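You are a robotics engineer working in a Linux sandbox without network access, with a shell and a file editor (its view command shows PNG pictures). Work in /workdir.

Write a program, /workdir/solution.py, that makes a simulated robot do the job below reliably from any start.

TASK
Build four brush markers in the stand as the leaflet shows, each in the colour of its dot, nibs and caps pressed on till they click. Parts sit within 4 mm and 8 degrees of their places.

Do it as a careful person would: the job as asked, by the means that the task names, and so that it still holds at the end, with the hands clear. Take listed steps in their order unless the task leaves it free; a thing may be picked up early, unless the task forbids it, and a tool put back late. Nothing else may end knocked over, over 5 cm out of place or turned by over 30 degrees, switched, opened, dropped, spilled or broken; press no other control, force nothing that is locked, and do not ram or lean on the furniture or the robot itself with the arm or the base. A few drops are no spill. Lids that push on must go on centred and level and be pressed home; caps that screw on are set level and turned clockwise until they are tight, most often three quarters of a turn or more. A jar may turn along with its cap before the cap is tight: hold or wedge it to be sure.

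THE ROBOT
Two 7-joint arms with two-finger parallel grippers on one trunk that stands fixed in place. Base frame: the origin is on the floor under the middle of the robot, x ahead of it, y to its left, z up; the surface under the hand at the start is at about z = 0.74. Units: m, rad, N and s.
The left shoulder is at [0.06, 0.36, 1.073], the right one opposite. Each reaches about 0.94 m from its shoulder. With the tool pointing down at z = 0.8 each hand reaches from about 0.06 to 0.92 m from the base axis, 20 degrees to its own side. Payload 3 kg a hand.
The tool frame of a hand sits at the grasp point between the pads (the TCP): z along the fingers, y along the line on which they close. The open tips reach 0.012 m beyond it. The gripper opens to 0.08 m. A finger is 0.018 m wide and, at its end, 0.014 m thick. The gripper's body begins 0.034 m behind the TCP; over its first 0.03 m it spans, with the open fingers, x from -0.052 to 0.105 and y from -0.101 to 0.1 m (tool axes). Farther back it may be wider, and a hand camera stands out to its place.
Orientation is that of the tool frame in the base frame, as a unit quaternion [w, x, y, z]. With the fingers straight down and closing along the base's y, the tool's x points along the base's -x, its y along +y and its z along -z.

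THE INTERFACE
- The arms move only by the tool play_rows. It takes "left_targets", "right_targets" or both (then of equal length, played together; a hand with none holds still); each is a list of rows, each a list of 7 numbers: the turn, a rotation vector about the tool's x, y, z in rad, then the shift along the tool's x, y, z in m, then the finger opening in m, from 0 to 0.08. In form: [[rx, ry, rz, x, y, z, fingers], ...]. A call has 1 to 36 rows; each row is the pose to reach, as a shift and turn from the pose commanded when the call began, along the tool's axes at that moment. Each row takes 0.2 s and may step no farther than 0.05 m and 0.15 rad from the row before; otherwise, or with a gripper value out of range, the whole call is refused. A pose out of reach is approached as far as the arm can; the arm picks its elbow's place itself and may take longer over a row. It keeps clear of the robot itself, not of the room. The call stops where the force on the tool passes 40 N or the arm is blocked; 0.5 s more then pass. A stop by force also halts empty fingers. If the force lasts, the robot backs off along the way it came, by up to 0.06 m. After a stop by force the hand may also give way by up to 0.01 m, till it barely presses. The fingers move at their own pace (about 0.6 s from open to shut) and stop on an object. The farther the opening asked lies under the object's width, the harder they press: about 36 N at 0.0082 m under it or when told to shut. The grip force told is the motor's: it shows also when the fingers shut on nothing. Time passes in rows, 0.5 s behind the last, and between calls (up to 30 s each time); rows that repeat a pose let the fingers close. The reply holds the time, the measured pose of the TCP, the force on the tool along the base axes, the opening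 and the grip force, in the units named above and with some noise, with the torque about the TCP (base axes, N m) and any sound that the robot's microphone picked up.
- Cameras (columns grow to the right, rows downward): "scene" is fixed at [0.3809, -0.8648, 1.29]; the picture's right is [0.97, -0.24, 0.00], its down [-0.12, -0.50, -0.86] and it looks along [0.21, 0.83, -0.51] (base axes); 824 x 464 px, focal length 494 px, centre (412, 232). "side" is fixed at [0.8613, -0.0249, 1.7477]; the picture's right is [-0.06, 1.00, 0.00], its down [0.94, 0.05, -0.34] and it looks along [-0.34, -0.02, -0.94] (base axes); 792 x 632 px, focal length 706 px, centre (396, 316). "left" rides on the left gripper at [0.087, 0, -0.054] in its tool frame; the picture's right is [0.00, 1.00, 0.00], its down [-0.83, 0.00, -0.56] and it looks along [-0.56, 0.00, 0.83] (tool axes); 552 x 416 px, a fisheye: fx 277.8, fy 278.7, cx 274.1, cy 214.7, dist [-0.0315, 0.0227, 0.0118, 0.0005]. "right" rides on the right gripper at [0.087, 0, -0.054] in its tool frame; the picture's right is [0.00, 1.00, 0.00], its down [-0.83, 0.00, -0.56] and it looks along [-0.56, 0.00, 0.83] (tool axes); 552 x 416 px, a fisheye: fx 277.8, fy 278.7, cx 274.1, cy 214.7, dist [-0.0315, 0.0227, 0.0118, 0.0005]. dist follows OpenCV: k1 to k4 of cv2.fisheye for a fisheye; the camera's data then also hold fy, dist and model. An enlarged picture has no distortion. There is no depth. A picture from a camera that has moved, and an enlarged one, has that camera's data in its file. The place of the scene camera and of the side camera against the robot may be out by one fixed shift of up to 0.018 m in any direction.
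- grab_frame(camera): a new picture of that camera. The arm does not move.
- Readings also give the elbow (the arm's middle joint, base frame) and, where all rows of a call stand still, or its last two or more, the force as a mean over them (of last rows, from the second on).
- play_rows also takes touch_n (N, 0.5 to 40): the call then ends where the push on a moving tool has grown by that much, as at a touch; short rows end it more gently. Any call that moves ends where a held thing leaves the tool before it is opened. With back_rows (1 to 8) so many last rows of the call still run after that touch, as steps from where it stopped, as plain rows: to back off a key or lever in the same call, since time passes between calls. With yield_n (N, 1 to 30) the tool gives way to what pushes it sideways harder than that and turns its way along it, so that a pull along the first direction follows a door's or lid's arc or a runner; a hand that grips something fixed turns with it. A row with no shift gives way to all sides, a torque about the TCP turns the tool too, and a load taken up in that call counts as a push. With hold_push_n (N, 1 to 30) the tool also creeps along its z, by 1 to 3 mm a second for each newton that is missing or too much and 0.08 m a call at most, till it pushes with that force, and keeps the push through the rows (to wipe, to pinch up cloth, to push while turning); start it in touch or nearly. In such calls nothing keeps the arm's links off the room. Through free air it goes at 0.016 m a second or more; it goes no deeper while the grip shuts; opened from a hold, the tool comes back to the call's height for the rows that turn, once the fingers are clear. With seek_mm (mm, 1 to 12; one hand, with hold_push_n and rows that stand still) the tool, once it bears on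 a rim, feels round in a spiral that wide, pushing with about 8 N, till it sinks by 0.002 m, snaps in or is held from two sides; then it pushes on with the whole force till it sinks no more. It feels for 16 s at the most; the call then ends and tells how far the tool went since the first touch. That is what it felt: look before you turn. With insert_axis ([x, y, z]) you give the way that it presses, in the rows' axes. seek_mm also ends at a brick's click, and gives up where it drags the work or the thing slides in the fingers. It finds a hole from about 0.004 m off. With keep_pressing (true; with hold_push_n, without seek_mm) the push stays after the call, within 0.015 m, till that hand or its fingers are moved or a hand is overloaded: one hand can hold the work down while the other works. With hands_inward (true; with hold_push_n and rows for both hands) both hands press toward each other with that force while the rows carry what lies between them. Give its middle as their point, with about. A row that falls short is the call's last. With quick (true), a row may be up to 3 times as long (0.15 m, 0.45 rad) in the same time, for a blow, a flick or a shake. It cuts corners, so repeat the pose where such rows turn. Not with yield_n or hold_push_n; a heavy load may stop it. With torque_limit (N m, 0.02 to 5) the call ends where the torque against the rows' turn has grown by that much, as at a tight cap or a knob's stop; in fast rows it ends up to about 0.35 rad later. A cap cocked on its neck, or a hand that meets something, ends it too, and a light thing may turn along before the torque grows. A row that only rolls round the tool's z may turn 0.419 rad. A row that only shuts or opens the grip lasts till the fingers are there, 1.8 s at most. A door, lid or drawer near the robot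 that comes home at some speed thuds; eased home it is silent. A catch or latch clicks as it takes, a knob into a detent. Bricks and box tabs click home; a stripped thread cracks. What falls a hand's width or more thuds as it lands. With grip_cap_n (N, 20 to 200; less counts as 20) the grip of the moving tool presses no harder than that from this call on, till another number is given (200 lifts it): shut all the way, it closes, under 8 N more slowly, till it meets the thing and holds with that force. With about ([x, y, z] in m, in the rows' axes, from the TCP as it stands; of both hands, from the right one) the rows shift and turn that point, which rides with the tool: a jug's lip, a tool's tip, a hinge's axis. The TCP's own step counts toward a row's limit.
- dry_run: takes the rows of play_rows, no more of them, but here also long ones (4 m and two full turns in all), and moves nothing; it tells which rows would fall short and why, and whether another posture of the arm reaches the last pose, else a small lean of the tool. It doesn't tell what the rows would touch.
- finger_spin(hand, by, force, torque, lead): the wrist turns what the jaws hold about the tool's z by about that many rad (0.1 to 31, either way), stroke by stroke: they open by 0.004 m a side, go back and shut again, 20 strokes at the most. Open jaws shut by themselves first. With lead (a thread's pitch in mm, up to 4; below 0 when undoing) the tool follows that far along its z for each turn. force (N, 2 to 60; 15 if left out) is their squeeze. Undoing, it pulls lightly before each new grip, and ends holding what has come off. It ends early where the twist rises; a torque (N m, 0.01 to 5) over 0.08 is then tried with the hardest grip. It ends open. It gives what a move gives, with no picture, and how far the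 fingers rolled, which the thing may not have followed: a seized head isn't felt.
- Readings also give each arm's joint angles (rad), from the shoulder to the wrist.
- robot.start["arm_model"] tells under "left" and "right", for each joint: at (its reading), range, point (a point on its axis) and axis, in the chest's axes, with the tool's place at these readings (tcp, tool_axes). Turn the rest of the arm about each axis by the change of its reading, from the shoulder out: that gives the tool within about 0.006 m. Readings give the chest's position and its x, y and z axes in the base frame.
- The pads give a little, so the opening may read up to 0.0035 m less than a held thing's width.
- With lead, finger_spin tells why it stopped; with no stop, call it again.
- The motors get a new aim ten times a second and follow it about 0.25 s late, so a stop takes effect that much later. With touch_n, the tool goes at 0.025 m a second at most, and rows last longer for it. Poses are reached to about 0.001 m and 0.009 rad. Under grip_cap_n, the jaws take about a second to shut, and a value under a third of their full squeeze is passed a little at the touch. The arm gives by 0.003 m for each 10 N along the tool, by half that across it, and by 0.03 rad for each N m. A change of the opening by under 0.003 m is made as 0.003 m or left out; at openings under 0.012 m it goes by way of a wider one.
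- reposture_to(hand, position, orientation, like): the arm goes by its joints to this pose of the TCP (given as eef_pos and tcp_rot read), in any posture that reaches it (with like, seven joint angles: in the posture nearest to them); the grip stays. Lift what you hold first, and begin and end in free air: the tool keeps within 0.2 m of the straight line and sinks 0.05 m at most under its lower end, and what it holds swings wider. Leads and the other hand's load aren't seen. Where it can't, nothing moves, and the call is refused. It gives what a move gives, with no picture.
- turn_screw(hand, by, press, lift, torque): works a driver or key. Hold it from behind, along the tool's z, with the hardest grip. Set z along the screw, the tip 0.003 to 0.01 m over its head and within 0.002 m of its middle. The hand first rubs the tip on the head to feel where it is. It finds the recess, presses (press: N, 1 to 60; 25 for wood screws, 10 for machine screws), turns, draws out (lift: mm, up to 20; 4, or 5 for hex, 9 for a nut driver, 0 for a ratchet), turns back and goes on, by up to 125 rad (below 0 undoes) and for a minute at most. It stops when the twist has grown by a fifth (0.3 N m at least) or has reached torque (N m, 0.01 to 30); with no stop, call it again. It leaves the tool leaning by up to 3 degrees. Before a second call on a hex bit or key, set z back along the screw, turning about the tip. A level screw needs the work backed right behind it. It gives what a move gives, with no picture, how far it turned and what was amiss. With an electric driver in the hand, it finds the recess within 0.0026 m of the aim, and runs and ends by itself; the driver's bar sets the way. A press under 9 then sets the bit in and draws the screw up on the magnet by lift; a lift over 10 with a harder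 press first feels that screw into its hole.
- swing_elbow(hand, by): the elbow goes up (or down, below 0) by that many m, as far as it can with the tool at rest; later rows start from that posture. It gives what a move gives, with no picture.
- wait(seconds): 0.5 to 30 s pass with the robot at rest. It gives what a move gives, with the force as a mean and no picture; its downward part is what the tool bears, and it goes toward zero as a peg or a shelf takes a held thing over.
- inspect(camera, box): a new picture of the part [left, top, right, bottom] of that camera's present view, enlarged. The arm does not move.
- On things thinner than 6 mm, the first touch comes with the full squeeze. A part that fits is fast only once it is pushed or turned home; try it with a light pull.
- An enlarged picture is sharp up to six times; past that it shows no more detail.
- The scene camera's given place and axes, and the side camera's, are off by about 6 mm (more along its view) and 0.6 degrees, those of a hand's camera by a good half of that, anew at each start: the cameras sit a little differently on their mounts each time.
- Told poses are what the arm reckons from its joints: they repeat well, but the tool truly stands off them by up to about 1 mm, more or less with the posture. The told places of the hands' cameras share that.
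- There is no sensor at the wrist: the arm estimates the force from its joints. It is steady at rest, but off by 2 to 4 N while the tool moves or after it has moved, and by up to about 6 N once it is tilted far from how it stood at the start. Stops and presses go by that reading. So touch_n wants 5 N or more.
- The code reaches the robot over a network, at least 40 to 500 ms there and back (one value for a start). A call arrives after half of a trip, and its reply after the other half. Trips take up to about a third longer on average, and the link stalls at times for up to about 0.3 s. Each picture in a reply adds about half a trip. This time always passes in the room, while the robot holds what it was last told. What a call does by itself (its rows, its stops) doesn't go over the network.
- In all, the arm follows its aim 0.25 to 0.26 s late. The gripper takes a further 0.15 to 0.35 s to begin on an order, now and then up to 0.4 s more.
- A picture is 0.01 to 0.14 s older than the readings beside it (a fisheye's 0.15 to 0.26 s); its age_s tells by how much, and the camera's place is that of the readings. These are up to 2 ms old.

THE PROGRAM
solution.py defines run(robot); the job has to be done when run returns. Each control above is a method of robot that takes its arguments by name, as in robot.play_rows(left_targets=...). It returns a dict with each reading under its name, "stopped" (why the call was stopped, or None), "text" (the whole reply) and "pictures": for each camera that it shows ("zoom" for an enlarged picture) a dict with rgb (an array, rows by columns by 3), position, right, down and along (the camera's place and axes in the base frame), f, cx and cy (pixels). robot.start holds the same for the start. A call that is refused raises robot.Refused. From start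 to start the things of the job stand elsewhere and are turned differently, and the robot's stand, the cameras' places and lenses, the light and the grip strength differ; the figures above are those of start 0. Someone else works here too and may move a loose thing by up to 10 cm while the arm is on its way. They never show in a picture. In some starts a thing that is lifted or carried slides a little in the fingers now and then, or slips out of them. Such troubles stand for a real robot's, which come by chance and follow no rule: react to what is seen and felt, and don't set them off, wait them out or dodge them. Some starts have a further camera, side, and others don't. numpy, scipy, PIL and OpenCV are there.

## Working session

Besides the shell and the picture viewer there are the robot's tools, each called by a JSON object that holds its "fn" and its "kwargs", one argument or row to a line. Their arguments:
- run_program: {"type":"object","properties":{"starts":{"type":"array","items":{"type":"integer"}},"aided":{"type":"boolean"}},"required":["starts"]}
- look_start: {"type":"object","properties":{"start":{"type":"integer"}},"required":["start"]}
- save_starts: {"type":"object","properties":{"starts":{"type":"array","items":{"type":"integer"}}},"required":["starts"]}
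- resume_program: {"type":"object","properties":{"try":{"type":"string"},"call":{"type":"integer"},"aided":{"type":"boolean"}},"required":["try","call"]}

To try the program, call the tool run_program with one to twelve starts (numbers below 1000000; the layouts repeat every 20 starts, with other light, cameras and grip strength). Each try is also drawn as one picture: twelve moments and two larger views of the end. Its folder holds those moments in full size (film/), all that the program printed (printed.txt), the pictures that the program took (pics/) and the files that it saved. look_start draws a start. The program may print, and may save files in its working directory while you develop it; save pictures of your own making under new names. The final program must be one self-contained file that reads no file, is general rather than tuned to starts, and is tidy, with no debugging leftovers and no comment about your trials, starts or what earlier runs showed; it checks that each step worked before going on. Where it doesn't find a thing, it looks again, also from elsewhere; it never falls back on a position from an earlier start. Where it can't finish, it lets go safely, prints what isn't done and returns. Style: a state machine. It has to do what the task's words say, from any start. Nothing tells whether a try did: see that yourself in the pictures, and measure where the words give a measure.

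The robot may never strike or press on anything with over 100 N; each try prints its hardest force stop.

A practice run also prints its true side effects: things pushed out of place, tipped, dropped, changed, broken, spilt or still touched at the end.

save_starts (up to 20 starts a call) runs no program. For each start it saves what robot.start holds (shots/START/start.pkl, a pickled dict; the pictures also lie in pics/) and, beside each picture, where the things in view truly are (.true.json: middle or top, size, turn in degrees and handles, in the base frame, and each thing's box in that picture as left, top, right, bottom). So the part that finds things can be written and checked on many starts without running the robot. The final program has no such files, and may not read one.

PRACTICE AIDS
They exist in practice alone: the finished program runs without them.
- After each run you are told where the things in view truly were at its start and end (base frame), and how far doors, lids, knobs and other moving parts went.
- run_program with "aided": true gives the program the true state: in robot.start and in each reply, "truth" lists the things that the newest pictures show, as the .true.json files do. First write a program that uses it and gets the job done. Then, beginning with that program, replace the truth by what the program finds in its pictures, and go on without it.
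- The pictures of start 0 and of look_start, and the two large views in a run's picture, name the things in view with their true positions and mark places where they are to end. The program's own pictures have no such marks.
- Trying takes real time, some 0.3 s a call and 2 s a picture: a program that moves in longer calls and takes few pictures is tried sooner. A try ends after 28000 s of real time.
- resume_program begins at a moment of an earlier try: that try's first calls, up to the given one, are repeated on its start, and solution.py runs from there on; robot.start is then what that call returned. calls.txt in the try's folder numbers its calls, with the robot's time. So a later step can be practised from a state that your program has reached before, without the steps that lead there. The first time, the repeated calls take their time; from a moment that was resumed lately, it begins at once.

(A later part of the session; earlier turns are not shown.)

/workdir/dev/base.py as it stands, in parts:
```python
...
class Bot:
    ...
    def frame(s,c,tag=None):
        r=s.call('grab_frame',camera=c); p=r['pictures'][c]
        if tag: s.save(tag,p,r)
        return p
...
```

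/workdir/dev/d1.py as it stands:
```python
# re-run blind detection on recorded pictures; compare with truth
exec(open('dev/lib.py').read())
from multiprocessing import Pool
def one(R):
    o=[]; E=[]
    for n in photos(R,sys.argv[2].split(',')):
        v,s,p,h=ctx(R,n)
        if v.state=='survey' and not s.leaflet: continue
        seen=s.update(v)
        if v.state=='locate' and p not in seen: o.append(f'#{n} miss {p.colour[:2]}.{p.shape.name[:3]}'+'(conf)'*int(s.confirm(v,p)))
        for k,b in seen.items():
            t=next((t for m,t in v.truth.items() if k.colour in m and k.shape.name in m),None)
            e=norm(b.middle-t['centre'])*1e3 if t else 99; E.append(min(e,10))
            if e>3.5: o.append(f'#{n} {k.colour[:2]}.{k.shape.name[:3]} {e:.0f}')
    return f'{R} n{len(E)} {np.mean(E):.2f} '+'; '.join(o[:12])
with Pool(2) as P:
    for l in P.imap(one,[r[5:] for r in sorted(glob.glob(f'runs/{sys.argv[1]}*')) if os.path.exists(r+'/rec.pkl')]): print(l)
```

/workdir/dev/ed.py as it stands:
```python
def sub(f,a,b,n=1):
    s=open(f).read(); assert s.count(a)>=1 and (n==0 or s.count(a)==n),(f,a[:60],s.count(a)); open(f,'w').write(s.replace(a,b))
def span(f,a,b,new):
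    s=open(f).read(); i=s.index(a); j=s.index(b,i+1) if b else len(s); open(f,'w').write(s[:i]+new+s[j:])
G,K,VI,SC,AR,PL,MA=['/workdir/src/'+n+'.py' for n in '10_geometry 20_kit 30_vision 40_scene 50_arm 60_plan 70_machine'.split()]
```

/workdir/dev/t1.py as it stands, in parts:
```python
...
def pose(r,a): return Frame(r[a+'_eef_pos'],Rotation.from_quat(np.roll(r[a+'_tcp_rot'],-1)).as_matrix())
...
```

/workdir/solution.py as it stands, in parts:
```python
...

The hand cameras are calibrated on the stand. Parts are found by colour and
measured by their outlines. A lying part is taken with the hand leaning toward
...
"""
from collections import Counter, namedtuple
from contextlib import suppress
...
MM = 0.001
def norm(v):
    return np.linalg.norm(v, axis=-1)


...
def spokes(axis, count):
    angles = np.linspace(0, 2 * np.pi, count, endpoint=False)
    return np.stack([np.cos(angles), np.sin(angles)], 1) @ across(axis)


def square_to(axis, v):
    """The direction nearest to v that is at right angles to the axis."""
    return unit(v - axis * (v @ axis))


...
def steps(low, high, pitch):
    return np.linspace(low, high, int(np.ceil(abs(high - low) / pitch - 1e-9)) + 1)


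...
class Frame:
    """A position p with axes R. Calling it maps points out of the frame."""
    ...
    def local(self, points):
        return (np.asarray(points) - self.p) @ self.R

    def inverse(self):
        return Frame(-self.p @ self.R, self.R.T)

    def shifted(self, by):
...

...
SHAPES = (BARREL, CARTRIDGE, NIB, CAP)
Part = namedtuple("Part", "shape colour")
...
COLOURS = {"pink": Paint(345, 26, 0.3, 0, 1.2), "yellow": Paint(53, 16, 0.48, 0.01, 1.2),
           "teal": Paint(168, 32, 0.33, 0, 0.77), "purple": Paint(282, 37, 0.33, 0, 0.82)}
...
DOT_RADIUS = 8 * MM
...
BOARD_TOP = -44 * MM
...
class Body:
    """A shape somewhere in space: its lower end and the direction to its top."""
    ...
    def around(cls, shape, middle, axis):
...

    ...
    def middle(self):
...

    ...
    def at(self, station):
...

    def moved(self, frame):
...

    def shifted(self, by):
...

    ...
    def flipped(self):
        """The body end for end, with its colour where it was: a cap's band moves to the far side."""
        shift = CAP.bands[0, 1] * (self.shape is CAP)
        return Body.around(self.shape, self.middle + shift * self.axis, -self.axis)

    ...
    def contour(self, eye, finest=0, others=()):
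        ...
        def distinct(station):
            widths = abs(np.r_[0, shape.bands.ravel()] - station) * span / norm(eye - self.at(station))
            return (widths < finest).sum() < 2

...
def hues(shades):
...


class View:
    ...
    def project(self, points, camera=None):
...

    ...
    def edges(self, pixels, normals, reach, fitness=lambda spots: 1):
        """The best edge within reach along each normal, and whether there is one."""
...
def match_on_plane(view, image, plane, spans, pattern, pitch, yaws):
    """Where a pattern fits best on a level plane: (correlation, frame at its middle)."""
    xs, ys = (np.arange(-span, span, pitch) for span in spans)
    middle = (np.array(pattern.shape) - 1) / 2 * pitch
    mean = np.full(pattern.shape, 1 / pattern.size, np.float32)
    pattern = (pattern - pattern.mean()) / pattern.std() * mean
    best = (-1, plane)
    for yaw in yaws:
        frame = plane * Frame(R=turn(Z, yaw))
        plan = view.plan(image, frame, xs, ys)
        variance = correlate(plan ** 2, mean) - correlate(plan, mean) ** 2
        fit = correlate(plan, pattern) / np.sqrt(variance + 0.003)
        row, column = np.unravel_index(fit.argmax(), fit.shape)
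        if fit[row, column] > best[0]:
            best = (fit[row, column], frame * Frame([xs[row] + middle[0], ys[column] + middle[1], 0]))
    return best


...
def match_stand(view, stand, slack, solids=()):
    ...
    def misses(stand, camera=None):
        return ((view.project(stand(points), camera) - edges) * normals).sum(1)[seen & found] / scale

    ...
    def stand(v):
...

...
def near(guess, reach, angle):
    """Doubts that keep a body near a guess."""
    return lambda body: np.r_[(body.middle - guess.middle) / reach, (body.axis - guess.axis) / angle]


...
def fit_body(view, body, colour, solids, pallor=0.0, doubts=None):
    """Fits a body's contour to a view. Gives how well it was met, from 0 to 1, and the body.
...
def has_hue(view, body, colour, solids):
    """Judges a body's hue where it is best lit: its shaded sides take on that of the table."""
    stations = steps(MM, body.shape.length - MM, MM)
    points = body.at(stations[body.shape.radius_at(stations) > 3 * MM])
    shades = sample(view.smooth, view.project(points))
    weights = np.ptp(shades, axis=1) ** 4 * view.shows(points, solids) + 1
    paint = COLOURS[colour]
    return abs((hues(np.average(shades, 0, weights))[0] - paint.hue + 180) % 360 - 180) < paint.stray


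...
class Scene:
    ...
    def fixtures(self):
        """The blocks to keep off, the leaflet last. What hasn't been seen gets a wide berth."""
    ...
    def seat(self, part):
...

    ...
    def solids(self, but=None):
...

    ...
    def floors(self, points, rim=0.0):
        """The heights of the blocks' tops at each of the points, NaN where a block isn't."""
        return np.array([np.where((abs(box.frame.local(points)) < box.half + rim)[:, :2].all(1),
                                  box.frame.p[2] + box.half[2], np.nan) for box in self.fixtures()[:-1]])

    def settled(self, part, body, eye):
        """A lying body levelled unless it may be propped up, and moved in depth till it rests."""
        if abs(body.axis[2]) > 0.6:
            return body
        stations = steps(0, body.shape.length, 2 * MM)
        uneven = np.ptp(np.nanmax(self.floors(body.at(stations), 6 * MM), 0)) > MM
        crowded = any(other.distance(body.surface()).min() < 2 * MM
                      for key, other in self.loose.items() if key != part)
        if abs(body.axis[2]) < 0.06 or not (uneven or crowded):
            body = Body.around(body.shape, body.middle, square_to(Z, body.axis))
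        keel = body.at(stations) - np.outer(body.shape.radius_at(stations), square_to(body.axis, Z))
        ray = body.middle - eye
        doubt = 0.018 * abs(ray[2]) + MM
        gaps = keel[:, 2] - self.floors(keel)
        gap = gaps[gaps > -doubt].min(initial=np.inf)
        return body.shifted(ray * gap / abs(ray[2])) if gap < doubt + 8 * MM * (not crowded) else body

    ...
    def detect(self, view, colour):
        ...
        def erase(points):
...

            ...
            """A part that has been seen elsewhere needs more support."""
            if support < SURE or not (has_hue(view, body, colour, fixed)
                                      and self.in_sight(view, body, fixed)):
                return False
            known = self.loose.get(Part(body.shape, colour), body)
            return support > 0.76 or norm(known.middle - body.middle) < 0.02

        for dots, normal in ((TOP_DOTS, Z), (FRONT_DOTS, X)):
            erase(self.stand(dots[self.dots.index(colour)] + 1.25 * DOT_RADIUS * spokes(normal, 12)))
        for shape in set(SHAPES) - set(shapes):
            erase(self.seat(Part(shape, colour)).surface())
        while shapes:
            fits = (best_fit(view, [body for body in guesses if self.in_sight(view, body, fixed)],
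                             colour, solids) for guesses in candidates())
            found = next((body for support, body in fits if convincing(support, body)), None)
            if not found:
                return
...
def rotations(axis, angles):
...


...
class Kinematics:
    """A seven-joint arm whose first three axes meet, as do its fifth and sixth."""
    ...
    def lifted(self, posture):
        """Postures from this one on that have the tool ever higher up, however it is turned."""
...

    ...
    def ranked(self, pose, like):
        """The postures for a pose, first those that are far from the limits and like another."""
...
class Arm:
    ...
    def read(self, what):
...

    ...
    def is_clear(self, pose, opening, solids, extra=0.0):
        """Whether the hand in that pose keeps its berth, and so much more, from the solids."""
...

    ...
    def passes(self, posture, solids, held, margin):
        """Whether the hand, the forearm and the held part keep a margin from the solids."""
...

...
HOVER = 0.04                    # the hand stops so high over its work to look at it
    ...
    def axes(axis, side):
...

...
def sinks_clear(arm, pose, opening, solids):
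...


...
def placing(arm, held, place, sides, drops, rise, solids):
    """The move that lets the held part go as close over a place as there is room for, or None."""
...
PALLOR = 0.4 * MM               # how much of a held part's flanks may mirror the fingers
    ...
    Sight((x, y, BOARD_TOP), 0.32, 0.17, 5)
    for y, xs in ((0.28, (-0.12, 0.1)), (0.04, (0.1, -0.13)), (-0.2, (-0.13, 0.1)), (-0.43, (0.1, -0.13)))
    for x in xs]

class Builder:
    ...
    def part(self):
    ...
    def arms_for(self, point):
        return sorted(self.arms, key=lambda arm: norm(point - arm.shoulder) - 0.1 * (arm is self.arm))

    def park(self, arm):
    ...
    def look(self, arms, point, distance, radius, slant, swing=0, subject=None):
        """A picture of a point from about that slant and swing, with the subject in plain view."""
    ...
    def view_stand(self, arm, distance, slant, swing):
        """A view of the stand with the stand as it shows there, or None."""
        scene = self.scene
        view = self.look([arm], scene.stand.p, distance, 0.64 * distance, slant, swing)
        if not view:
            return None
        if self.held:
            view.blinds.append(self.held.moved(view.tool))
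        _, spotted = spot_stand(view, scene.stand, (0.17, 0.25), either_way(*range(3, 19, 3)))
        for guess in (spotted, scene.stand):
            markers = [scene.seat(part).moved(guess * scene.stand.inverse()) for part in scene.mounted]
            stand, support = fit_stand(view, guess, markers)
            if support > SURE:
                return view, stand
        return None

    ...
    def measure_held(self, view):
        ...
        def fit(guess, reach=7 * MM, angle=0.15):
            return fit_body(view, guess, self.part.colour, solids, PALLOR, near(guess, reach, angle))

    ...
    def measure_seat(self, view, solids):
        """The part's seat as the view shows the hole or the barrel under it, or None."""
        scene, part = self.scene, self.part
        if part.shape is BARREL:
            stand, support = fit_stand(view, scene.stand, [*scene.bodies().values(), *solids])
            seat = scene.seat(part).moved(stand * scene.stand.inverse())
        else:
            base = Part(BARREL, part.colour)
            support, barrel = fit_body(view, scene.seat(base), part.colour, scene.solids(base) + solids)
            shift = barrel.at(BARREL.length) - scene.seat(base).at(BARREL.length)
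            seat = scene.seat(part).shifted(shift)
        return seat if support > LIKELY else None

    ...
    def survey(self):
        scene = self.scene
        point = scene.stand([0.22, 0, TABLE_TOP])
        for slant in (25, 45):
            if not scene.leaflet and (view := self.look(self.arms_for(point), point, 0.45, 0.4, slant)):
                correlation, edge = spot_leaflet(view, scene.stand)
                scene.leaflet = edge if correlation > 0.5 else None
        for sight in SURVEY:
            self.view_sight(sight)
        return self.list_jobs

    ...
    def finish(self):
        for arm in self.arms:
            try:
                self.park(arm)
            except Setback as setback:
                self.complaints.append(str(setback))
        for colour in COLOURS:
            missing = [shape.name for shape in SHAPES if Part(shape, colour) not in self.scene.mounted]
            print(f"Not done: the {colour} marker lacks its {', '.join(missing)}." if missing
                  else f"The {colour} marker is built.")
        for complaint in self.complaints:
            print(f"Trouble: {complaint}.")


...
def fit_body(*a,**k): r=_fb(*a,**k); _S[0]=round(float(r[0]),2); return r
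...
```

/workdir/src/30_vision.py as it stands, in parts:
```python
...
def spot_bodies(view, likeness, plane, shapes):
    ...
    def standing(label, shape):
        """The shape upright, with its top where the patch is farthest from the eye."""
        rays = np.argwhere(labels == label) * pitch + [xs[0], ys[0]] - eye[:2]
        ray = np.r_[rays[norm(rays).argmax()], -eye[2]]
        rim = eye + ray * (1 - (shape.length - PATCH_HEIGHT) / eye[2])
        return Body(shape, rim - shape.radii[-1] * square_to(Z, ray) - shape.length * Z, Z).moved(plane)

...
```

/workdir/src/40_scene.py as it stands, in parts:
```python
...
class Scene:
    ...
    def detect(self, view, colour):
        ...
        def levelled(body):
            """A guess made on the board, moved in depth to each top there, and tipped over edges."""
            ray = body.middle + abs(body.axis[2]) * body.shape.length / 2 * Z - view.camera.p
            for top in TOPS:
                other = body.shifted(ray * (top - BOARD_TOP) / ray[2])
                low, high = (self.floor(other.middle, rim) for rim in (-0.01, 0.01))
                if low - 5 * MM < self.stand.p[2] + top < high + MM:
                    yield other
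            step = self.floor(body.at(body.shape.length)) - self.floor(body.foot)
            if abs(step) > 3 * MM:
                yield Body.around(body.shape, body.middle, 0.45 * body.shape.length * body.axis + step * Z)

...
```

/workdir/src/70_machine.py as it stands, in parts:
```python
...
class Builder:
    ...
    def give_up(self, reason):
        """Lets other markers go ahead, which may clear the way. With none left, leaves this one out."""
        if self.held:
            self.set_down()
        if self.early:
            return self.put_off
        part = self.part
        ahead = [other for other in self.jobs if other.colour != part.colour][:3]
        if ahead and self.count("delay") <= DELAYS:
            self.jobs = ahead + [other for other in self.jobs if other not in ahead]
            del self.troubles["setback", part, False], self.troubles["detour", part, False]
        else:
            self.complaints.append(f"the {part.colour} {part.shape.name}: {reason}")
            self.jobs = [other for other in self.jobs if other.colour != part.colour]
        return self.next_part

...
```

```bash
cd /workdir && cat src/50_arm.py
```

```text
# ---------------------------------------------------------------- the robot

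WIDE_OPEN = 0.08
FINGERTIP = 12 * MM
PAD = (9 * MM, 11.5 * MM)       # a pad's outer corner along the tool's x and z
TOUCH = 7                       # N
LINK_RADIUS = 0.06
BENDS = (0.6, 2.88)             # the elbow, short of full stretch and of folding onto the base
HAND_BLOCKS = [((-22, 22), (-104, 104), (-50, -34)), ((-28, 28), (-106, 106), (-112, -50)),
               ((-54, -28), (-17, 17), (-85, -48)), ((28, 88), (-8, 8), (-102, -72)),
               ((-45, 45), (-95, 60), (-190, -112))]
CAMERA_BLOCK = ((-14, 14), (-14, 14), (-31, -2))

Stop = namedtuple("Stop", "pose posture")
# Straight up by the rise, by the joints along the path, and straight down to the goal.
Leg = namedtuple("Leg", "rise path descent goal")


class Setback(Exception):
    """A step didn't work out."""


def finger_blocks(opening):
    gap = opening / 2 / MM
    return [((-half, half), (side * (gap + inner), side * (gap + outer)), zs)
            for half, inner, outer, zs in ((9, 0, 14.5, (-7, 12)), (10, 1, 21, (-16, -7)),
                                           (11, 1, 26, (-34, -16))) for side in (-1, 1)]


def hand_axes(yaw, lean):
    """Fingers down, then leaning away from the camera's side, then turned about the vertical."""
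    return turn(Z, yaw) @ turn(Y, 180 - lean)


def rotations(axis, angles):
    return Rotation.from_rotvec(np.outer(angles, axis))


def angle_about(axis, u, v):
    return np.arctan2(np.cross(u, v) @ axis, (u * v).sum(-1) - (u @ axis) * (v @ axis))


def two_turns(a, b, u, v, sign):
    """The angles about the square axes a and b that turn u into v, and whether there are any."""
    rest = (u * u).sum(-1) - (v @ a) ** 2 - (u @ b) ** 2
    between = (np.outer(v @ a, a) + np.outer(u @ b, b)
               + np.outer(sign * np.sqrt(np.maximum(rest, 0)), np.cross(a, b)))
    return angle_about(a, between, v), angle_about(b, u, between), rest >= 0


class Kinematics:
    """A seven-joint arm whose first three axes meet, as do its fifth and sixth."""

    def __init__(self, model, chest):
        self.at = np.array(model["at"])
        self.low, self.high = (np.array(model["range"]) + [0.07, -0.07]).T
        self.low[3], self.high[3] = BENDS
        self.points = chest([*model["point"], model["tcp"]])
        self.axes = unit(np.array(model["axis"]) @ chest.R.T)
        self.tool = Rotation.from_matrix(chest.R @ np.array(model["tool_axes"]).T)

    def forward(self, posture):
        """The tool's frame, a point on each joint's axis, and the axes."""
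        turns = Rotation.from_rotvec(self.axes * (posture - self.at)[:, None]).as_matrix()
        links = np.array(list(accumulate(turns, np.matmul)))
        offsets = np.einsum("nij,nj->ni", links, np.diff(self.points, axis=0))
        points = np.cumsum([self.points[0], *offsets], 0)
        return (Frame(points[7], links[6] @ self.tool.as_matrix()), points[:7],
                np.einsum("nij,nj->ni", links, self.axes))

    def slide(self, posture, pose):
        """The posture that this one slides into as the tool goes to a pose close by, or None."""
        for _ in range(20):
            tool, points, axes = self.forward(posture)
            miss = np.r_[pose.p - tool.p, Frame(R=pose.R @ tool.R.T).rotvec()]
            if norm(miss) < 0.1 * MM:
                return posture
            slopes = np.c_[np.cross(axes, tool.p - points), axes]
            step = slopes @ np.linalg.solve(slopes.T @ slopes + 1e-3 * np.eye(6), miss)
            posture = np.clip(posture + step, self.low, self.high)
        return None

    def lifted(self, posture):
        """Postures from this one on that have the tool ever higher up, however it is turned."""
        for _ in range(40):
            tool, points, axes = self.forward(posture)
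            yield Stop(tool, posture)
            upward = Z @ np.linalg.pinv(np.cross(axes, tool.p - points))
            posture = np.clip(posture + 0.02 * upward, self.low, self.high)

    def postures(self, pose):
        """The postures that reach a pose, over the range of the last joint."""
        axes = self.axes
        shoulder, _, _, elbow, wrist, _, flange, tcp = self.points
        roll, wrist_sign, shoulder_sign = grid(
            steps(self.low[6], self.high[6], 0.04) - self.at[6], (1, -1), (1, -1)).reshape(-1, 3).T
        whole = Rotation.from_matrix(pose.R) * self.tool.inv()
        reach = (rotations(axes[6], roll).apply(whole.inv().apply(shoulder - pose.p) + tcp - flange)
                 + flange - wrist)
        fore, upper = wrist - elbow, shoulder - elbow
        cosine = (fore @ fore + upper @ upper - norm(reach) ** 2) / (2 * norm(fore) * norm(upper))
        bent = angle_about(axes[3], fore, upper)
        bend = bent - np.sign(bent) * np.arccos(np.clip(cosine, -1, 1))
        twist, nod, possible = two_turns(axes[4], axes[5], reach,
                                         rotations(axes[3], -bend).apply(upper) - fore, wrist_sign)
        for axis, angles in zip(axes[:2:-1], (roll, nod, twist, bend)):
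            whole = whole * rotations(axis, -angles)
        swing, lift, _ = two_turns(axes[0], axes[1], axes[2], whole.apply(axes[2]), shoulder_sign)
        spin = (rotations(axes[1], -lift) * rotations(axes[0], -swing) * whole).as_rotvec() @ axes[2]
        angles = np.stack([swing, lift, spin, bend, twist, nod, roll], 1) + self.at
        angles = (angles - self.low) % (2 * np.pi) + self.low
        return angles[possible & (abs(cosine) < 1) & (angles < self.high).all(1)]

    def ranked(self, pose, like):
        """The postures for a pose, first those that are far from the limits and like another."""
        postures = self.postures(pose)
        room = np.minimum(postures - self.low, self.high - postures) / [1, 1, 1, 2, 1, 1.5, 1]
        cost = (40 * (np.maximum(0.25 - room, 0) ** 2).sum(1) + 0.3 * postures[:, 2] ** 2
                + 0.15 * abs(postures - like).sum(1))
        return postures[cost.argsort()]


class Link:
    """The robot, with its latest readings and a count of the clicks that it has heard."""

    def __init__(self, robot):
        self.robot = robot
        self.readings = robot.start
        self.clicks = 0

    def call(self, control, **arguments):
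        try:
            reply = getattr(self.robot, control)(**arguments)
        except self.robot.Refused as refusal:
            raise Setback(f"{control} was refused ({refusal})") from refusal
        if "left_eef_pos" in reply:
            self.readings = reply
        self.clicks += any(sound in str(reply.get("heard")) for sound in ("snap", "click"))
        return reply


class Arm:
    """One arm with its hand and camera. pose and opening are what it was last told."""

    def __init__(self, link, name):
        start = link.robot.start
        self.link, self.name = link, name
        self.kinematics = Kinematics(start["arm_model"][name],
                                     Frame(start["chest position"], np.array(start["chest axes"]).T))
        self.shoulder = self.kinematics.points[0]
        self.pose = self.measured_pose()
        self.opening = WIDE_OPEN
        self.lens = start["pictures"][name]
        self.mount = self.pose.inverse() * camera_frame(self.lens)
        self.correction = Frame()   # how the camera sits on its mount
        self.datum = np.zeros(3)    # where this arm found the stand: the arms reckon a little apart
        self.shell = lru_cache(self.shell)

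    def read(self, what):
        return np.array(self.link.readings[f"{self.name}_{what}"])

    def measured_pose(self):
        return Frame(self.read("eef_pos"),
                     Rotation.from_quat(np.roll(self.read("tcp_rot"), -1)).as_matrix())

    def bearing(self, point):
        x, y, _ = point - self.shoulder
        return np.degrees(np.arctan2(y, x))

    def reaches(self, pose):
        return len(self.kinematics.postures(pose)) > 0

    def posture(self, pose, solids, rise=0.0):
        """A posture for the pose raised by so much, from which the hand can sink to the pose."""
        kinematics = self.kinematics
        for midway in kinematics.ranked(pose.shifted(rise / 2 * Z), self.read("joint angles"))[:48:6]:
            low, high = (kinematics.slide(midway, pose.shifted(height * Z)) for height in (0, rise))
            if low is not None and high is not None and self.forearm_is_clear(low, solids, 0.012):
                return high
        return None

    def shell(self, opening):
        """The hand in pieces: points on each, the berth that it needs, its middle and radius."""
        pieces = [(Box(Frame(), *block), 3 * MM if i < 2 else 5 * MM, 0.8 * MM if i < 2 else 2 * MM)
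                  for i, block in enumerate(finger_blocks(opening))]
        pieces += [(Box(self.mount, *CAMERA_BLOCK), 7 * MM, 8 * MM)]
        pieces += [(Box(Frame(), *block), 10 * MM, 5 * MM) for block in HAND_BLOCKS]
        return ([box.surface(pitch) for box, pitch, _ in pieces], [berth for _, _, berth in pieces],
                np.array([box.frame.p for box, _, _ in pieces]),
                np.array([norm(box.half) + berth for box, _, berth in pieces]))

    def is_clear(self, pose, opening, solids, extra=0.0):
        """Whether the hand in that pose keeps its berth, and so much more, from the solids."""
        clouds, berths, middles, radii = self.shell(round(opening, 3))
        middles = pose(middles)
        return not any(solid.distance(pose(clouds[i])).min() < berths[i] + extra for solid in solids
                       for i in np.flatnonzero(solid.distance(middles) < radii + extra))

    def forearm_is_clear(self, posture, solids, margin):
        _, joints, axes = self.kinematics.forward(posture)
        line = np.linspace(joints[4], joints[3], 9)
        points = np.vstack([line, line[:4] + 0.07 * axes[5], np.linspace(joints[4], joints[6], 4)])
        return all(solid.distance(points).min() > LINK_RADIUS + margin for solid in solids)

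    def glide(self, goal, pace=0.025, rest=0, **options):
        """Goes straight to the goal, slowing down toward it. Gives why it stopped short, or None."""
        step = self.pose.inverse() * goal
        count = int(np.clip(np.ceil(max(norm(step.p) / pace, norm(step.rotvec()) / 0.07)), 1, 30))
        shares = 1 - np.r_[np.linspace(1, 0, count + 1)[1:], np.zeros(rest)] ** 1.8
        rows = [[*(share * step.rotvec()), *(share * step.p), self.opening] for share in shares]
        reply = self.link.call("play_rows", **{f"{self.name}_targets": np.array(rows).tolist()},
                               **options)
        stopped = reply["stopped"] or ("out of reach" if "out of reach" in reply["text"] else None)
        self.pose = self.measured_pose() if stopped else goal
        return stopped

    def move(self, goal, **options):
        if stopped := self.glide(goal, **options):
            raise Setback(f"the {self.name} arm was stopped ({stopped})")

    def set_fingers(self, opening):
        if abs(opening - self.opening) > MM:
            self.opening = opening
            self.glide(self.pose, rest=3)

    def is_empty(self):
        """Whether the fingers, given time to close, have shut on nothing."""
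        self.link.call("wait", seconds=1)
        return self.read("opening") < 2.5 * MM

    def passes(self, posture, solids, held, margin):
        """Whether the hand, the forearm and the held part keep a margin from the solids."""
        pose = self.kinematics.forward(posture)[0]
        load = held and pose(held.surface())
        return (self.is_clear(pose, float(self.read("opening")), solids, margin)
                and self.forearm_is_clear(posture, solids, margin)
                and all(solid.distance(load).min() > 2 * margin for solid in solids if held))

    def leg(self, start, end, solids, held):
        """The lowest clear way from one stop to another, or None."""
        def climbs(pose, posture):
            yield 0, posture
            for rise in np.arange(0.03, 0.28, 0.03):
                raised = pose.shifted(rise * Z)
                posture = self.kinematics.slide(posture, raised)
                if posture is None or not self.is_clear(raised, opening, solids, -2.5 * MM):
                    return
                yield rise, posture

        opening = float(self.read("opening"))
        ways = sorted(product(climbs(*start), climbs(*end)), key=lambda way: way[0][0] + way[1][0])
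        for widest, ((rise, first), (descent, last)) in product((18 * MM, 6 * MM), ways):
            path = np.linspace(first, last, 2 + int(norm(last - first) / 0.05))
            margins = np.minimum(0.03 * np.minimum(norm(path - first), norm(path - last)), widest)
            scattered = sorted(range(1, len(path) - 1), key=lambda i: 0.618 * i % 1)
            if all(self.passes(path[i], solids, held, margins[i]) for i in scattered):
                return Leg(rise, path, descent, end.pose)
        return None

    def route(self, start, end, solids, held, height, depth=3):
        """The legs of a clear way, if need be through stops at that height or above, or None."""
        if leg := self.leg(start, end, solids, held):
            return [leg]
        via = next((stop for stop in self.kinematics.lifted((start.posture + end.posture) / 2)
                    if stop.pose.p[2] > height and self.passes(stop.posture, solids, held, 0.04)), None)
        if not (via and depth):
            return None
        there = self.route(start, via, solids, held, height, depth - 1)
        onward = there and self.route(via, end, solids, held, height, depth - 1)
        return onward and there + onward

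    def follow(self, path):
        """Goes by the joints along a path, in shorter legs where the robot won't take a long one."""
        goal = self.kinematics.forward(path[-1])[0]
        try:
            stopped = self.link.call(
                "reposture_to", hand=self.name, position=goal.p.tolist(), like=path[-1].tolist(),
                orientation=np.roll(Rotation.from_matrix(goal.R).as_quat(), 1).tolist())["stopped"]
        except Setback:
            if len(path) < 6:
                self.move(goal)
            else:
                self.follow(path[:len(path) // 2 + 1])
                self.follow(path[len(path) // 2:])
            return
        self.pose = self.measured_pose() if stopped else goal
        if stopped:
            raise Setback(f"the {self.name} arm was stopped ({stopped})")

    def travel(self, goal, posture, solids, held=None):
        start, end = Stop(self.pose, self.read("joint angles")), Stop(goal, posture)
        height = max(self.pose.p[2], goal.p[2]) + 0.1
        legs = posture is not None and self.route(start, end, solids, held, height)
        if not legs:
            raise Setback(f"the {self.name} arm has no clear way")
        for leg in legs:
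            if leg.rise:
                self.move(self.pose.shifted(leg.rise * Z))
            self.follow(leg.path)
            if leg.descent:
                self.move(leg.goal)

    def blinds(self, pose, opening):
        return [Box(pose, *block) for block in finger_blocks(opening) + HAND_BLOCKS[:2]]

    def photograph(self, point, radius):
        """An enlarged picture of what lies within the radius of a point."""
        lens = self.lens
        middle = (self.pose * self.mount).local(point)
        rim = middle + radius * np.array([-X, -Y, X, Y])
        angles = np.arctan2(norm(rim[:, :2]), rim[:, 2])
        spread = angles * np.polyval([*lens["dist"][::-1], 1], angles ** 2)
        pixels = [lens["cx"], lens["cy"]] + lens["f"] * spread[:, None] * unit(rim[:, :2])
        box = np.clip(pixels[range(4), (0, 1, 0, 1)], 0, lens["rgb"].shape[1::-1] * 2)
        reply = self.link.call("inspect", camera=self.name, box=box.astype(int).tolist())
        view = View(reply["pictures"]["zoom"], self.correction)
        view.tool = view.told * self.mount.inverse()
        view.blinds = self.blinds(view.tool, self.read("opening"))
        return view
```

```bash
cd /workdir && cat src/60_plan.py; cat dev/build.sh dev/drop.py; awk 'length>100{print FILENAME":"FNR": "length}' src/*.py
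```

```text
# ---------------------------------------------------------------- planning

HOVER = 0.04                    # the hand stops so high over its work to look at it
WORKING_TILTS = (50, 57, 43, 64, 36)
ANY_TILT = [sign * (90 - lean) for lean in either_way(12, 22, 29, 36, 43, 50) for sign in (1, -1)]
BITES = np.array([12, 9, 7.2, 5.5, 3.5]) * MM
GAPS = np.array([16, 10, 6]) * MM

# A pose of the tool, the fingers' opening there, and the posture for coming down to it.
Move = namedtuple("Move", "pose opening posture")


def grip(shape, tilt, station, bite):
    """A part in the hand, in the tool's frame.

    The fingers point down its axis but for the tilt, and their corners pass the axis by the bite.
    """
    axis = turn(Y, tilt) @ -Z
    side = square_to(axis, -Z)
    return Body(shape, -station * axis - (abs(side[::2]) @ PAD - bite) * side, axis)


def bite_on(held):
    side = square_to(held.axis, -Z)
    return abs(side[::2]) @ PAD + held.foot @ side


def skew_of(held):
    """The angle between the part and the pads: 90 degrees where they take it by its ends."""
    return abs(90 - degrees_between(held.axis, Y))


def width_of(held):
    """The opening at which the fingers touch the part."""
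    points = held.rings(steps(0, held.shape.length, MM), 4).reshape(-1, 3)
    return 2 * abs(points[abs(points[:, 0]) < PAD[0] + MM, 1]).max(initial=held.shape.radius)


def holding(held, body, side):
    """The tool's pose that has the held part in the body's place, with the hand on that side."""
    def axes(axis, side):
        side = square_to(axis, side)
        return np.stack([axis, side, np.cross(axis, side)], 1)

    R = axes(body.axis, side) @ axes(held.axis, -Z).T
    return Frame(body.foot - R @ held.foot, R)


def nearby(solids, point):
    return sorted((solid for solid in solids if solid.distance(point) < 0.3),
                  key=lambda solid: solid.distance(point))


def sinks_clear(arm, pose, opening, solids):
    return all(arm.is_clear(pose.shifted(rise * Z), opening, solids) for rise in steps(0, HOVER, 0.01))


def grasps(arm, body, solids, tilts, stations, least_bite=0.6, skew=0):
    """Ways to take a body, the plainest first: (the part in the hand, the move)."""
    def taking(tilt, spin, station, bite):
        side = turn(body.axis, spin) @ (-X if body.upright else Z)
        pivot = Frame(body.at(stations[0]))
        return (pivot * Frame(R=turn(Z, skew)) * pivot.inverse()
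                * holding(grip(body.shape, tilt, station, bite), body, side))

    solids = [*nearby(solids, body.middle), body]
    spins = range(15, 180, 15) if body.upright else () if skew else (6, 12, 20, 32)
    bites = BITES[BITES >= least_bite * body.shape.radius]
    for (_, tilt), spin in sorted(product(enumerate(tilts), either_way(*spins)),
                                  key=lambda way: 3 * way[0][0] + abs(way[1])):
        if not arm.reaches(taking(tilt, spin, stations[0], 7 * MM)):
            continue
        for station in stations:
            poses = [taking(tilt, spin, station, bite) for bite in bites]
            openings = width_of(body.moved(poses[0].inverse())) + GAPS
            if not sinks_clear(arm, poses[-1], openings[-1], solids):
                continue
            for opening in openings:
                pose = next((pose for pose in poses if sinks_clear(arm, pose, opening, solids)), None)
                if pose and (posture := arm.posture(pose, solids, HOVER)) is not None:
                    yield body.moved(pose.inverse()), Move(pose, opening, posture)


def placing(arm, held, place, sides, drops, rise, solids):
    """The move that lets the held part go as close over a place as there is room for, or None."""
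    solids, width = nearby(solids, place.middle), width_of(held)
    for side in sides:
        pose = holding(held, place, side)
        for drop, gap in product(drops, GAPS[1:]):
            move = Move(pose.shifted(drop * Z), width + gap, None)
            if all(arm.is_clear(move.pose, opening, solids) for opening in (move.opening, width)):
                if (posture := arm.posture(move.pose, solids, rise - drop)) is not None:
                    return move._replace(posture=posture)
                break
    return None


def mounting(arm, scene, part, held):
    """The move that puts the held part on its seat with the camera on the joint, or None."""
    shape = part.shape
    tilt = np.degrees(np.arctan2(-held.axis[0], -held.axis[2]))
    if skew_of(held) > 10 or not 28 < tilt < 72 or (shape.clicks and bite_on(held) < 3.5 * MM):
        return None
    sides = [scene.stand.R @ direction(180 + yaw) for yaw in either_way(8, 16, 25, 40)]
    drops = steps(min(shape.drop, 12 * MM), shape.drop, 4 * MM)
    return placing(arm, held, scene.seat(part), sides, drops, shape.stroke + HOVER, scene.solids(part))


def direct_grasp(arms, scene, part, body):
    """A grasp from which the part can be mounted: (arm, the part in the hand, move), or None."""
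    shape, solids = part.shape, scene.solids(part) + scene.bumps
    for arm in arms:
        tilts = [tilt for tilt in WORKING_TILTS
                 if mounting(arm, scene, part, grip(shape, tilt, shape.grips[0], 7 * MM))]
        for held, move in grasps(arm, body, solids, tilts, shape.grips):
            if mounting(arm, scene, part, held):
                return arm, held, move
    return None


def laying(arm, arms, scene, part, held):
    """A free place on the board from which the part can be mounted: (body, move), or None."""
    def room(points):
        return min(np.min(solid.distance(points)) for solid in solids[2:])

    shape, solids = part.shape, scene.solids(part)
    spots = scene.stand(grid((-0.15, -0.11, -0.18), steps(-0.32, 0.32, 0.04),
                             [BOARD_TOP + shape.radius]).reshape(-1, 3))
    handy = scene.stand([-0.15, np.clip(scene.stand.local(arm.shoulder)[1], -0.16, 0.08), BOARD_TOP])
    for spot in sorted(spots, key=lambda spot: norm(spot - handy)
                       + (room(spot) < shape.length / 2 + 0.025)):
        for azimuth in (0, 180, 30, -30, 150, -150, 60, -60, 120, -120):
            body = Body.around(shape, spot, scene.stand.R @ direction(azimuth))
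            if room(body.surface()) < 0.012:
                continue
            move = placing(arm, held, body, [Z], steps(MM, 11 * MM, MM), HOVER, solids)
            if move and direct_grasp(arms, scene, part, body):
                return body, move
    return None


def any_grasps(arm, body, solids, least_bite=0.6, skew=0):
    shape = body.shape
    middle = shape.stations[shape.radii == shape.radius].mean()
    shares = np.array([1, 1.16, 0.84] if skew else [1, 1.4, 0.6, 1.7, 0.3])
    return grasps(arm, body, solids, ANY_TILT, middle * shares, least_bite, skew)


def plan_grasp(arms, scene, part, least_bite=0.6):
    """A direct grasp, else one from which the part can be laid down better, else None."""
    body, solids = scene.loose[part], scene.solids(part) + scene.bumps
    ends = [body, body.flipped()][:1 + part.shape.reversible]
    for body in sorted(ends, key=lambda body: -body.axis[2]):
        if plan := direct_grasp(arms, scene, part, body):
            return plan
    by_its_ends = part.shape is CAP and abs(body.axis[2]) < 0.1
    for skew, arm in product((0, 90)[:1 + by_its_ends], arms):
        for held, move in any_grasps(arm, body, solids, least_bite, skew):
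            if laying(arm, arms, scene, part, held):
                return arm, held, move
    return None


def plan_squaring(arms, scene, part):
    """A grasp askew, which turns the part to where the hand has room for it, or None."""
    body, solids = scene.loose[part], scene.solids(part) + scene.bumps
    for skew, arm in product((25, -25, 40, -40, 55, -55), arms):
        for held, move in any_grasps(arm, body, solids, skew=skew):
            return arm, held, move
    return None


def has_room(arms, body, solids):
    return any(any(any_grasps(arm, body, solids)) for arm in arms)


def hindrance(arms, scene, part, others):
    """One of the other parts that keeps the hand from this one and can be taken itself, or None."""
    body = scene.loose[part]
    for other in others:
        neighbour = scene.loose.get(other)
        if neighbour and neighbour.distance(body.surface()).min() < 0.03 + 0.08 * neighbour.upright:
            solids = [solid for solid in scene.solids(part) if solid is not neighbour]
            if has_room(arms, body, solids) and plan_grasp(arms, scene, other):
                return other
    return None


def pushes(arm, body, way, solids):
    """Moves that set the shut fingers down where they can push a body by that way."""
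    heading = unit(way)
    azimuth = np.degrees(np.arctan2(way[1], way[0]))
    outward = direction(arm.bearing(body.middle) - 90)
    for lean, yaw, share in product((0, 25, 50), either_way(180, 90, 45, 135), (0.4, 0.15, 0.8)):
        R = turn(outward, lean) @ hand_axes(azimuth + yaw, 0)
        tips = np.vstack(arm.shell(0)[0][:2]) @ R.T
        station = share * body.shape.length
        over = Frame(body.at(station) - tips[tips[:, 2] < tips[:, 2].min() + MM].mean(0), R)
        back = ((over.p + tips) @ heading).max() - (body.surface() @ heading).min() + 3 * MM
        for height in steps(-3 * MM, 0.55 * body.shape.radius_at(station), 2 * MM):
            start = over.shifted(height * Z - back * heading)
            if sinks_clear(arm, start, 0, [*solids, body]) and all(
                    arm.is_clear(start.shifted(done * way), 0, solids) for done in steps(0, 1, 0.1)):
                if (posture := arm.posture(start, solids, HOVER)) is not None:
                    yield Move(start, 0.0, posture)
                break


def plan_shove(arms, scene, part):
    """A push that leaves room to take a part that is hemmed in: (arm, move, way), or None."""
    body = scene.loose[part]
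    solids, surface = nearby(scene.solids(part), body.middle), body.surface()
    for angles, length in product(((0, 180, 90, 270), (30, 150, 210, 330, 60, 120, 240, 300)),
                                  (0.02, 0.035, 0.055, 0.09, 0.14)):
        for heading in (turn(Z, angle) @ square_to(Z, body.axis + MM * X) for angle in angles):
            way = length * heading
            swept = (surface + np.outer(steps(0, 1, 0.1), way)[:, None]).reshape(-1, 3)
            beyond = body.middle + way + 0.015 * heading
            falls = scene.floor(body.middle) - scene.floor(beyond) > 6 * MM
            if falls or any(solid.distance(swept).min() < min(solid.distance(surface).min(), 0) - MM
                            for solid in solids):
                continue
            for arm in arms:
                move = next(pushes(arm, body, way, solids), None)
                if move and has_room([arm], body.shifted(way - 4 * MM * heading), solids):
                    return arm, move, way
    return None

#!/bin/sh
# build.sh [dev]: concatenates src into solution.py
cd /workdir; cat src/*.py > solution.py; [ "$1" = dev ] && cat dev/wrap.py $2 >> solution.py; python3 -c "import ast;ast.parse(open('solution.py').read())"; wc -l solution.py

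# ---- dev: injected drops
_RNG=[None]; _ARM=[0]; _LEFT=[None]
_g0=Builder.grasp
def _g1(self,held):
    if _RNG[0] is None:
        _RNG[0]=np.random.default_rng(int(self.link.robot.start['pictures']['left']['rgb'].sum())%99991)
        _LEFT[0]={Part(s,list(COLOURS)[_RNG[0].integers(4)]) for s in SHAPES}
    r=_g0(self,held)
    if self.part in _LEFT[0] and not self.early: _LEFT[0].remove(self.part); _ARM[0]=1
    return r
Builder.grasp=_g1
_f0=Arm.follow
def _f1(self,path):
    if not _ARM[0]: return _f0(self,path)
    _ARM[0]=0; u=_RNG[0].uniform(.08,.9); _f0(self,path[:max(2,int(u*len(path)))])
    _log('INJECT',round(u,2),_mm(self.pose.p)); self.set_fingers(float(self.read('opening'))+.012); self.set_fingers(0)
    raise Setback('injected drop')
Arm.follow=_f1
src/20_kit.py:107: 101
src/20_kit.py:171: 103
src/30_vision.py:125: 102
src/30_vision.py:204: 101
src/30_vision.py:269: 104
src/30_vision.py:292: 101
src/30_vision.py:392: 101
src/40_scene.py:62: 105
src/40_scene.py:86: 102
src/40_scene.py:123: 101
src/40_scene.py:132: 107
src/40_scene.py:152: 101
src/50_arm.py:109: 101
src/50_arm.py:149: 101
src/50_arm.py:176: 102
src/50_arm.py:206: 101
src/50_arm.py:265: 104
src/50_arm.py:273: 101
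src/60_plan.py:55: 103
src/60_plan.py:79: 102
src/60_plan.py:106: 103
src/60_plan.py:129: 101
src/60_plan.py:203: 101
src/70_machine.py:12: 106
src/70_machine.py:57: 102
src/70_machine.py:108: 103
src/70_machine.py:130: 101
src/70_machine.py:155: 104
src/70_machine.py:206: 104
src/70_machine.py:475: 104
src/70_machine.py:504: 103
```

```bash
cd /workdir && cp -r src out/src_pre_tidy && python3 - <<'E'
exec(open('dev/ed.py').read())
span(G,'The hand cameras are calibrated','from collections','''The hand cameras are calibrated on the stand, whose height is felt with a light
touch. Parts are found by colour and measured by their outlines. A lying part
is taken with the hand leaning toward its lower end, so that a quarter turn of
the hand stands it upright and leaves the camera looking at the joint from the
side. A part that can't be taken that way is first laid down on a free patch of
the board; one that is hemmed in is turned or pushed till there is room for it.

The states, in their usual order:
    find_stand, calibrate, survey, list_jobs, then for each part
    locate, choose, approach, reach_down, grasp, carry, align, insert, press,
    release, check, tick_off, and last finish.
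A state whose step didn't work raises Setback, and recover picks where to go on.
"""
''') if False else None
s=open(G).read(); a=s.index('The hand cameras are calibrated'); b=s.index('from collections')
open(G,'w').write(s[:a]+'''The hand cameras are calibrated on the stand, whose height is felt with a light
touch. Parts are found by colour and measured by their outlines. A lying part
is taken with the hand leaning toward its lower end, so that a quarter turn of
the hand stands it upright and leaves the camera looking at the joint from the
side. A part that can't be taken that way is first laid down on a free patch of
the board; one that is hemmed in is turned or pushed till there is room for it.

The states of Builder, in their usual order:
    find_stand, calibrate, survey, list_jobs;
    for each part: next_part, locate, choose, approach, reach_down, grasp,
        carry, align, insert, press, release, check, tick_off;
    finish.
A state whose step didn't work raises Setback, and recover picks where to go on.
"""
'''+s[b:])
sub(K,'''"""The body end for end, with its colour where it was: a cap's band moves to the far side."""''','''"""The body end for end, with its colour where it was: a cap's band changes sides."""''')
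sub(K,'''            widths = abs(np.r_[0, shape.bands.ravel()] - station) * span / norm(eye - self.at(station))
            return (widths < finest).sum() < 2''','''            widths = abs(np.r_[0, shape.bands.ravel()] - station)
            return (widths * span / norm(eye - self.at(station)) < finest).sum() < 2''')
sub(VI,'''            best = (fit[row, column], frame * Frame([xs[row] + middle[0], ys[column] + middle[1], 0]))''','''            best = (fit[row, column], frame * Frame([*middle + [xs[row], ys[column]], 0]))''')
sub(VI,'''        return ((view.project(stand(points), camera) - edges) * normals).sum(1)[seen & found] / scale''','''        offsets = view.project(stand(points), camera) - edges
        return (offsets * normals).sum(1)[seen & found] / scale''')
sub(VI,'''        return Body(shape, rim - shape.radii[-1] * square_to(Z, ray) - shape.length * Z, Z).moved(plane)''','''        top = rim - shape.radii[-1] * square_to(Z, ray)
        return Body(shape, top - shape.length * Z, Z).moved(plane)''')
sub(VI,'''    return lambda body: np.r_[(body.middle - guess.middle) / reach, (body.axis - guess.axis) / angle]''','''    return lambda body: np.r_[(body.middle - guess.middle) / reach,
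                              (body.axis - guess.axis) / angle]''')
sub(VI,'''    paint = COLOURS[colour]
    return abs((hues(np.average(shades, 0, weights))[0] - paint.hue + 180) % 360 - 180) < paint.stray''','''    hue, paint = hues(np.average(shades, 0, weights))[0], COLOURS[colour]
    return abs((hue - paint.hue + 180) % 360 - 180) < paint.stray''')
sub(SC,'''                                  box.frame.p[2] + box.half[2], np.nan) for box in self.fixtures()[:-1]])''','''                                  box.frame.p[2] + box.half[2], np.nan)
                         for box in self.fixtures()[:-1]])''')
sub(SC,'''        return body.shifted(ray * gap / abs(ray[2])) if gap < doubt + 8 * MM * (not crowded) else body''','''        rests = gap < doubt + 8 * MM * (not crowded)
        return body.shifted(ray * gap / abs(ray[2])) if rests else body''')
sub(SC,'''"""A guess made on the board, moved in depth to each top there, and tipped over edges."""''','''"""A guess made on the board, moved in depth to each top there and tipped over edges."""''')
sub(SC,'''                yield Body.around(body.shape, body.middle, 0.45 * body.shape.length * body.axis + step * Z)''','''                slope = 0.45 * body.shape.length * body.axis + step * Z
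                yield Body.around(body.shape, body.middle, slope)''')
sub(SC,'''            erase(self.stand(dots[self.dots.index(colour)] + 1.25 * DOT_RADIUS * spokes(normal, 12)))''','''            dot = dots[self.dots.index(colour)]
            erase(self.stand(dot + 1.25 * DOT_RADIUS * spokes(normal, 12)))''')
sub(AR,'''        spin = (rotations(axes[1], -lift) * rotations(axes[0], -swing) * whole).as_rotvec() @ axes[2]
''','''        rest = rotations(axes[1], -lift) * rotations(axes[0], -swing) * whole
        spin = rest.as_rotvec() @ axes[2]
''')
sub(AR,'''        self.kinematics = Kinematics(start["arm_model"][name],
                                     Frame(start["chest position"], np.array(start["chest axes"]).T))''','''        chest = Frame(start["chest position"], np.array(start["chest axes"]).T)
        self.kinematics = Kinematics(start["arm_model"][name], chest)''')
sub(AR,'''        kinematics = self.kinematics
        for midway in kinematics.ranked(pose.shifted(rise / 2 * Z), self.read("joint angles"))[:48:6]:''','''        kinematics, present = self.kinematics, self.read("joint angles")
        for midway in kinematics.ranked(pose.shifted(rise / 2 * Z), present)[:48:6]:''')
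sub(AR,'''"""Goes straight to the goal, slowing down toward it. Gives why it stopped short, or None."""''','''"""Goes straight to the goal, slowing toward it. Gives why it stopped short, or None."""''')
sub(AR,'''        via = next((stop for stop in self.kinematics.lifted((start.posture + end.posture) / 2)
                    if stop.pose.p[2] > height and self.passes(stop.posture, solids, held, 0.04)), None)''','''        stops = self.kinematics.lifted((start.posture + end.posture) / 2)
        via = next((stop for stop in stops if stop.pose.p[2] > height
                    and self.passes(stop.posture, solids, held, 0.04)), None)''')
sub(AR,'''"""Goes by the joints along a path, in shorter legs where the robot won't take a long one."""''','''"""Goes by the joints along a path, in halves where the robot won't take it whole."""''')
sub(PL,'''    return all(arm.is_clear(pose.shifted(rise * Z), opening, solids) for rise in steps(0, HOVER, 0.01))''','''    return all(arm.is_clear(pose.shifted(rise * Z), opening, solids)
               for rise in steps(0, HOVER, 0.01))''')
sub(PL,'''                pose = next((pose for pose in poses if sinks_clear(arm, pose, opening, solids)), None)''','''                pose = next((one for one in poses if sinks_clear(arm, one, opening, solids)), None)''')
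sub(PL,'''    return placing(arm, held, scene.seat(part), sides, drops, shape.stroke + HOVER, scene.solids(part))''','''    return placing(arm, held, scene.seat(part), sides, drops, shape.stroke + HOVER,
                   scene.solids(part))''')
sub(PL,'''    handy = scene.stand([-0.15, np.clip(scene.stand.local(arm.shoulder)[1], -0.16, 0.08), BOARD_TOP])''','''    abreast = np.clip(scene.stand.local(arm.shoulder)[1], -0.16, 0.08)
    handy = scene.stand([-0.15, abreast, BOARD_TOP])''')
sub(PL,'''        over = Frame(body.at(station) - tips[tips[:, 2] < tips[:, 2].min() + MM].mean(0), R)''','''        over = Frame(body.at(station) - tips[tips[:, 2] < tips[:, 2].min() + MM].mean(0), R)''')
sub(MA,'''    for y, xs in ((0.28, (-0.12, 0.1)), (0.04, (0.1, -0.13)), (-0.2, (-0.13, 0.1)), (-0.43, (0.1, -0.13)))''','''    for y, xs in ((0.28, (-0.12, 0.1)), (0.04, (0.1, -0.13)),
                  (-0.2, (-0.13, 0.1)), (-0.43, (0.1, -0.13)))''')
sub(MA,'''        return sorted(self.arms, key=lambda arm: norm(point - arm.shoulder) - 0.1 * (arm is self.arm))''','''        return sorted(self.arms,
                      key=lambda arm: norm(point - arm.shoulder) - 0.1 * (arm is self.arm))''')
sub(MA,'''            markers = [scene.seat(part).moved(guess * scene.stand.inverse()) for part in scene.mounted]
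''','''            motion = guess * scene.stand.inverse()
            markers = [scene.seat(part).moved(motion) for part in scene.mounted]
''')
sub(MA,'''            return fit_body(view, guess, self.part.colour, solids, PALLOR, near(guess, reach, angle))''','''            doubts = near(guess, reach, angle)
            return fit_body(view, guess, self.part.colour, solids, PALLOR, doubts)''')
sub(MA,'''            support, barrel = fit_body(view, scene.seat(base), part.colour, scene.solids(base) + solids)''','''            support, barrel = fit_body(view, scene.seat(base), part.colour,
                                       scene.solids(base) + solids)''')
sub(MA,'''            if not scene.leaflet and (view := self.look(self.arms_for(point), point, 0.45, 0.4, slant)):
''','''            view = not scene.leaflet and self.look(self.arms_for(point), point, 0.45, 0.4, slant)
            if view:
''')
sub(MA,'''"""Lets other markers go ahead, which may clear the way. With none left, leaves this one out."""''','''"""Lets other markers go ahead, which may clear the way; else leaves this one out."""''')
sub(MA,'''            missing = [shape.name for shape in SHAPES if Part(shape, colour) not in self.scene.mounted]''','''            missing = [shape.name for shape in SHAPES
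                       if Part(shape, colour) not in self.scene.mounted]''')
E
awk 'length>100{print FILENAME":"FNR": "$0}' src/*.py; sh dev/build.sh; python3 -m pyflakes solution.py 2>&1 | head
```

```text
src/60_plan.py:206:                     arm.is_clear(start.shifted(done * way), 0, solids) for done in steps(0, 1, 0.1)):
2002 solution.py
python3.13: No module named pyflakes
```

```bash
cd /workdir && python3 - <<'E'
exec(open('dev/ed.py').read())
sub(PL,'''            if sinks_clear(arm, start, 0, [*solids, body]) and all(
                    arm.is_clear(start.shifted(done * way), 0, solids) for done in steps(0, 1, 0.1)):''','''            stroke = [start.shifted(done * way) for done in steps(0, 1, 0.1)]
            if (sinks_clear(arm, start, 0, [*solids, body])
                    and all(arm.is_clear(pose, 0, solids) for pose in stroke)):''')
E
sh dev/build.sh dev dev/drop.py; (time timeout 560 python3 dev/d1.py 017 locate) 2>&1 | tail -15
```

```text
2099 solution.py
017_start47 n34 1.56 
017_start53 n27 1.57 
017_start55 n25 1.46 
017_start59 n32 1.32 
017_start60 n33 1.19 #70 pi.nib 5
017_start61 n29 1.09 
017_start62 n27 0.95 
017_start69 n30 2.28 
017_start70 n31 1.09 
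017_start71 n23 1.75 #238 te.nib 4

real	1m40.158s
user	3m11.457s
sys	0m4.064s
```

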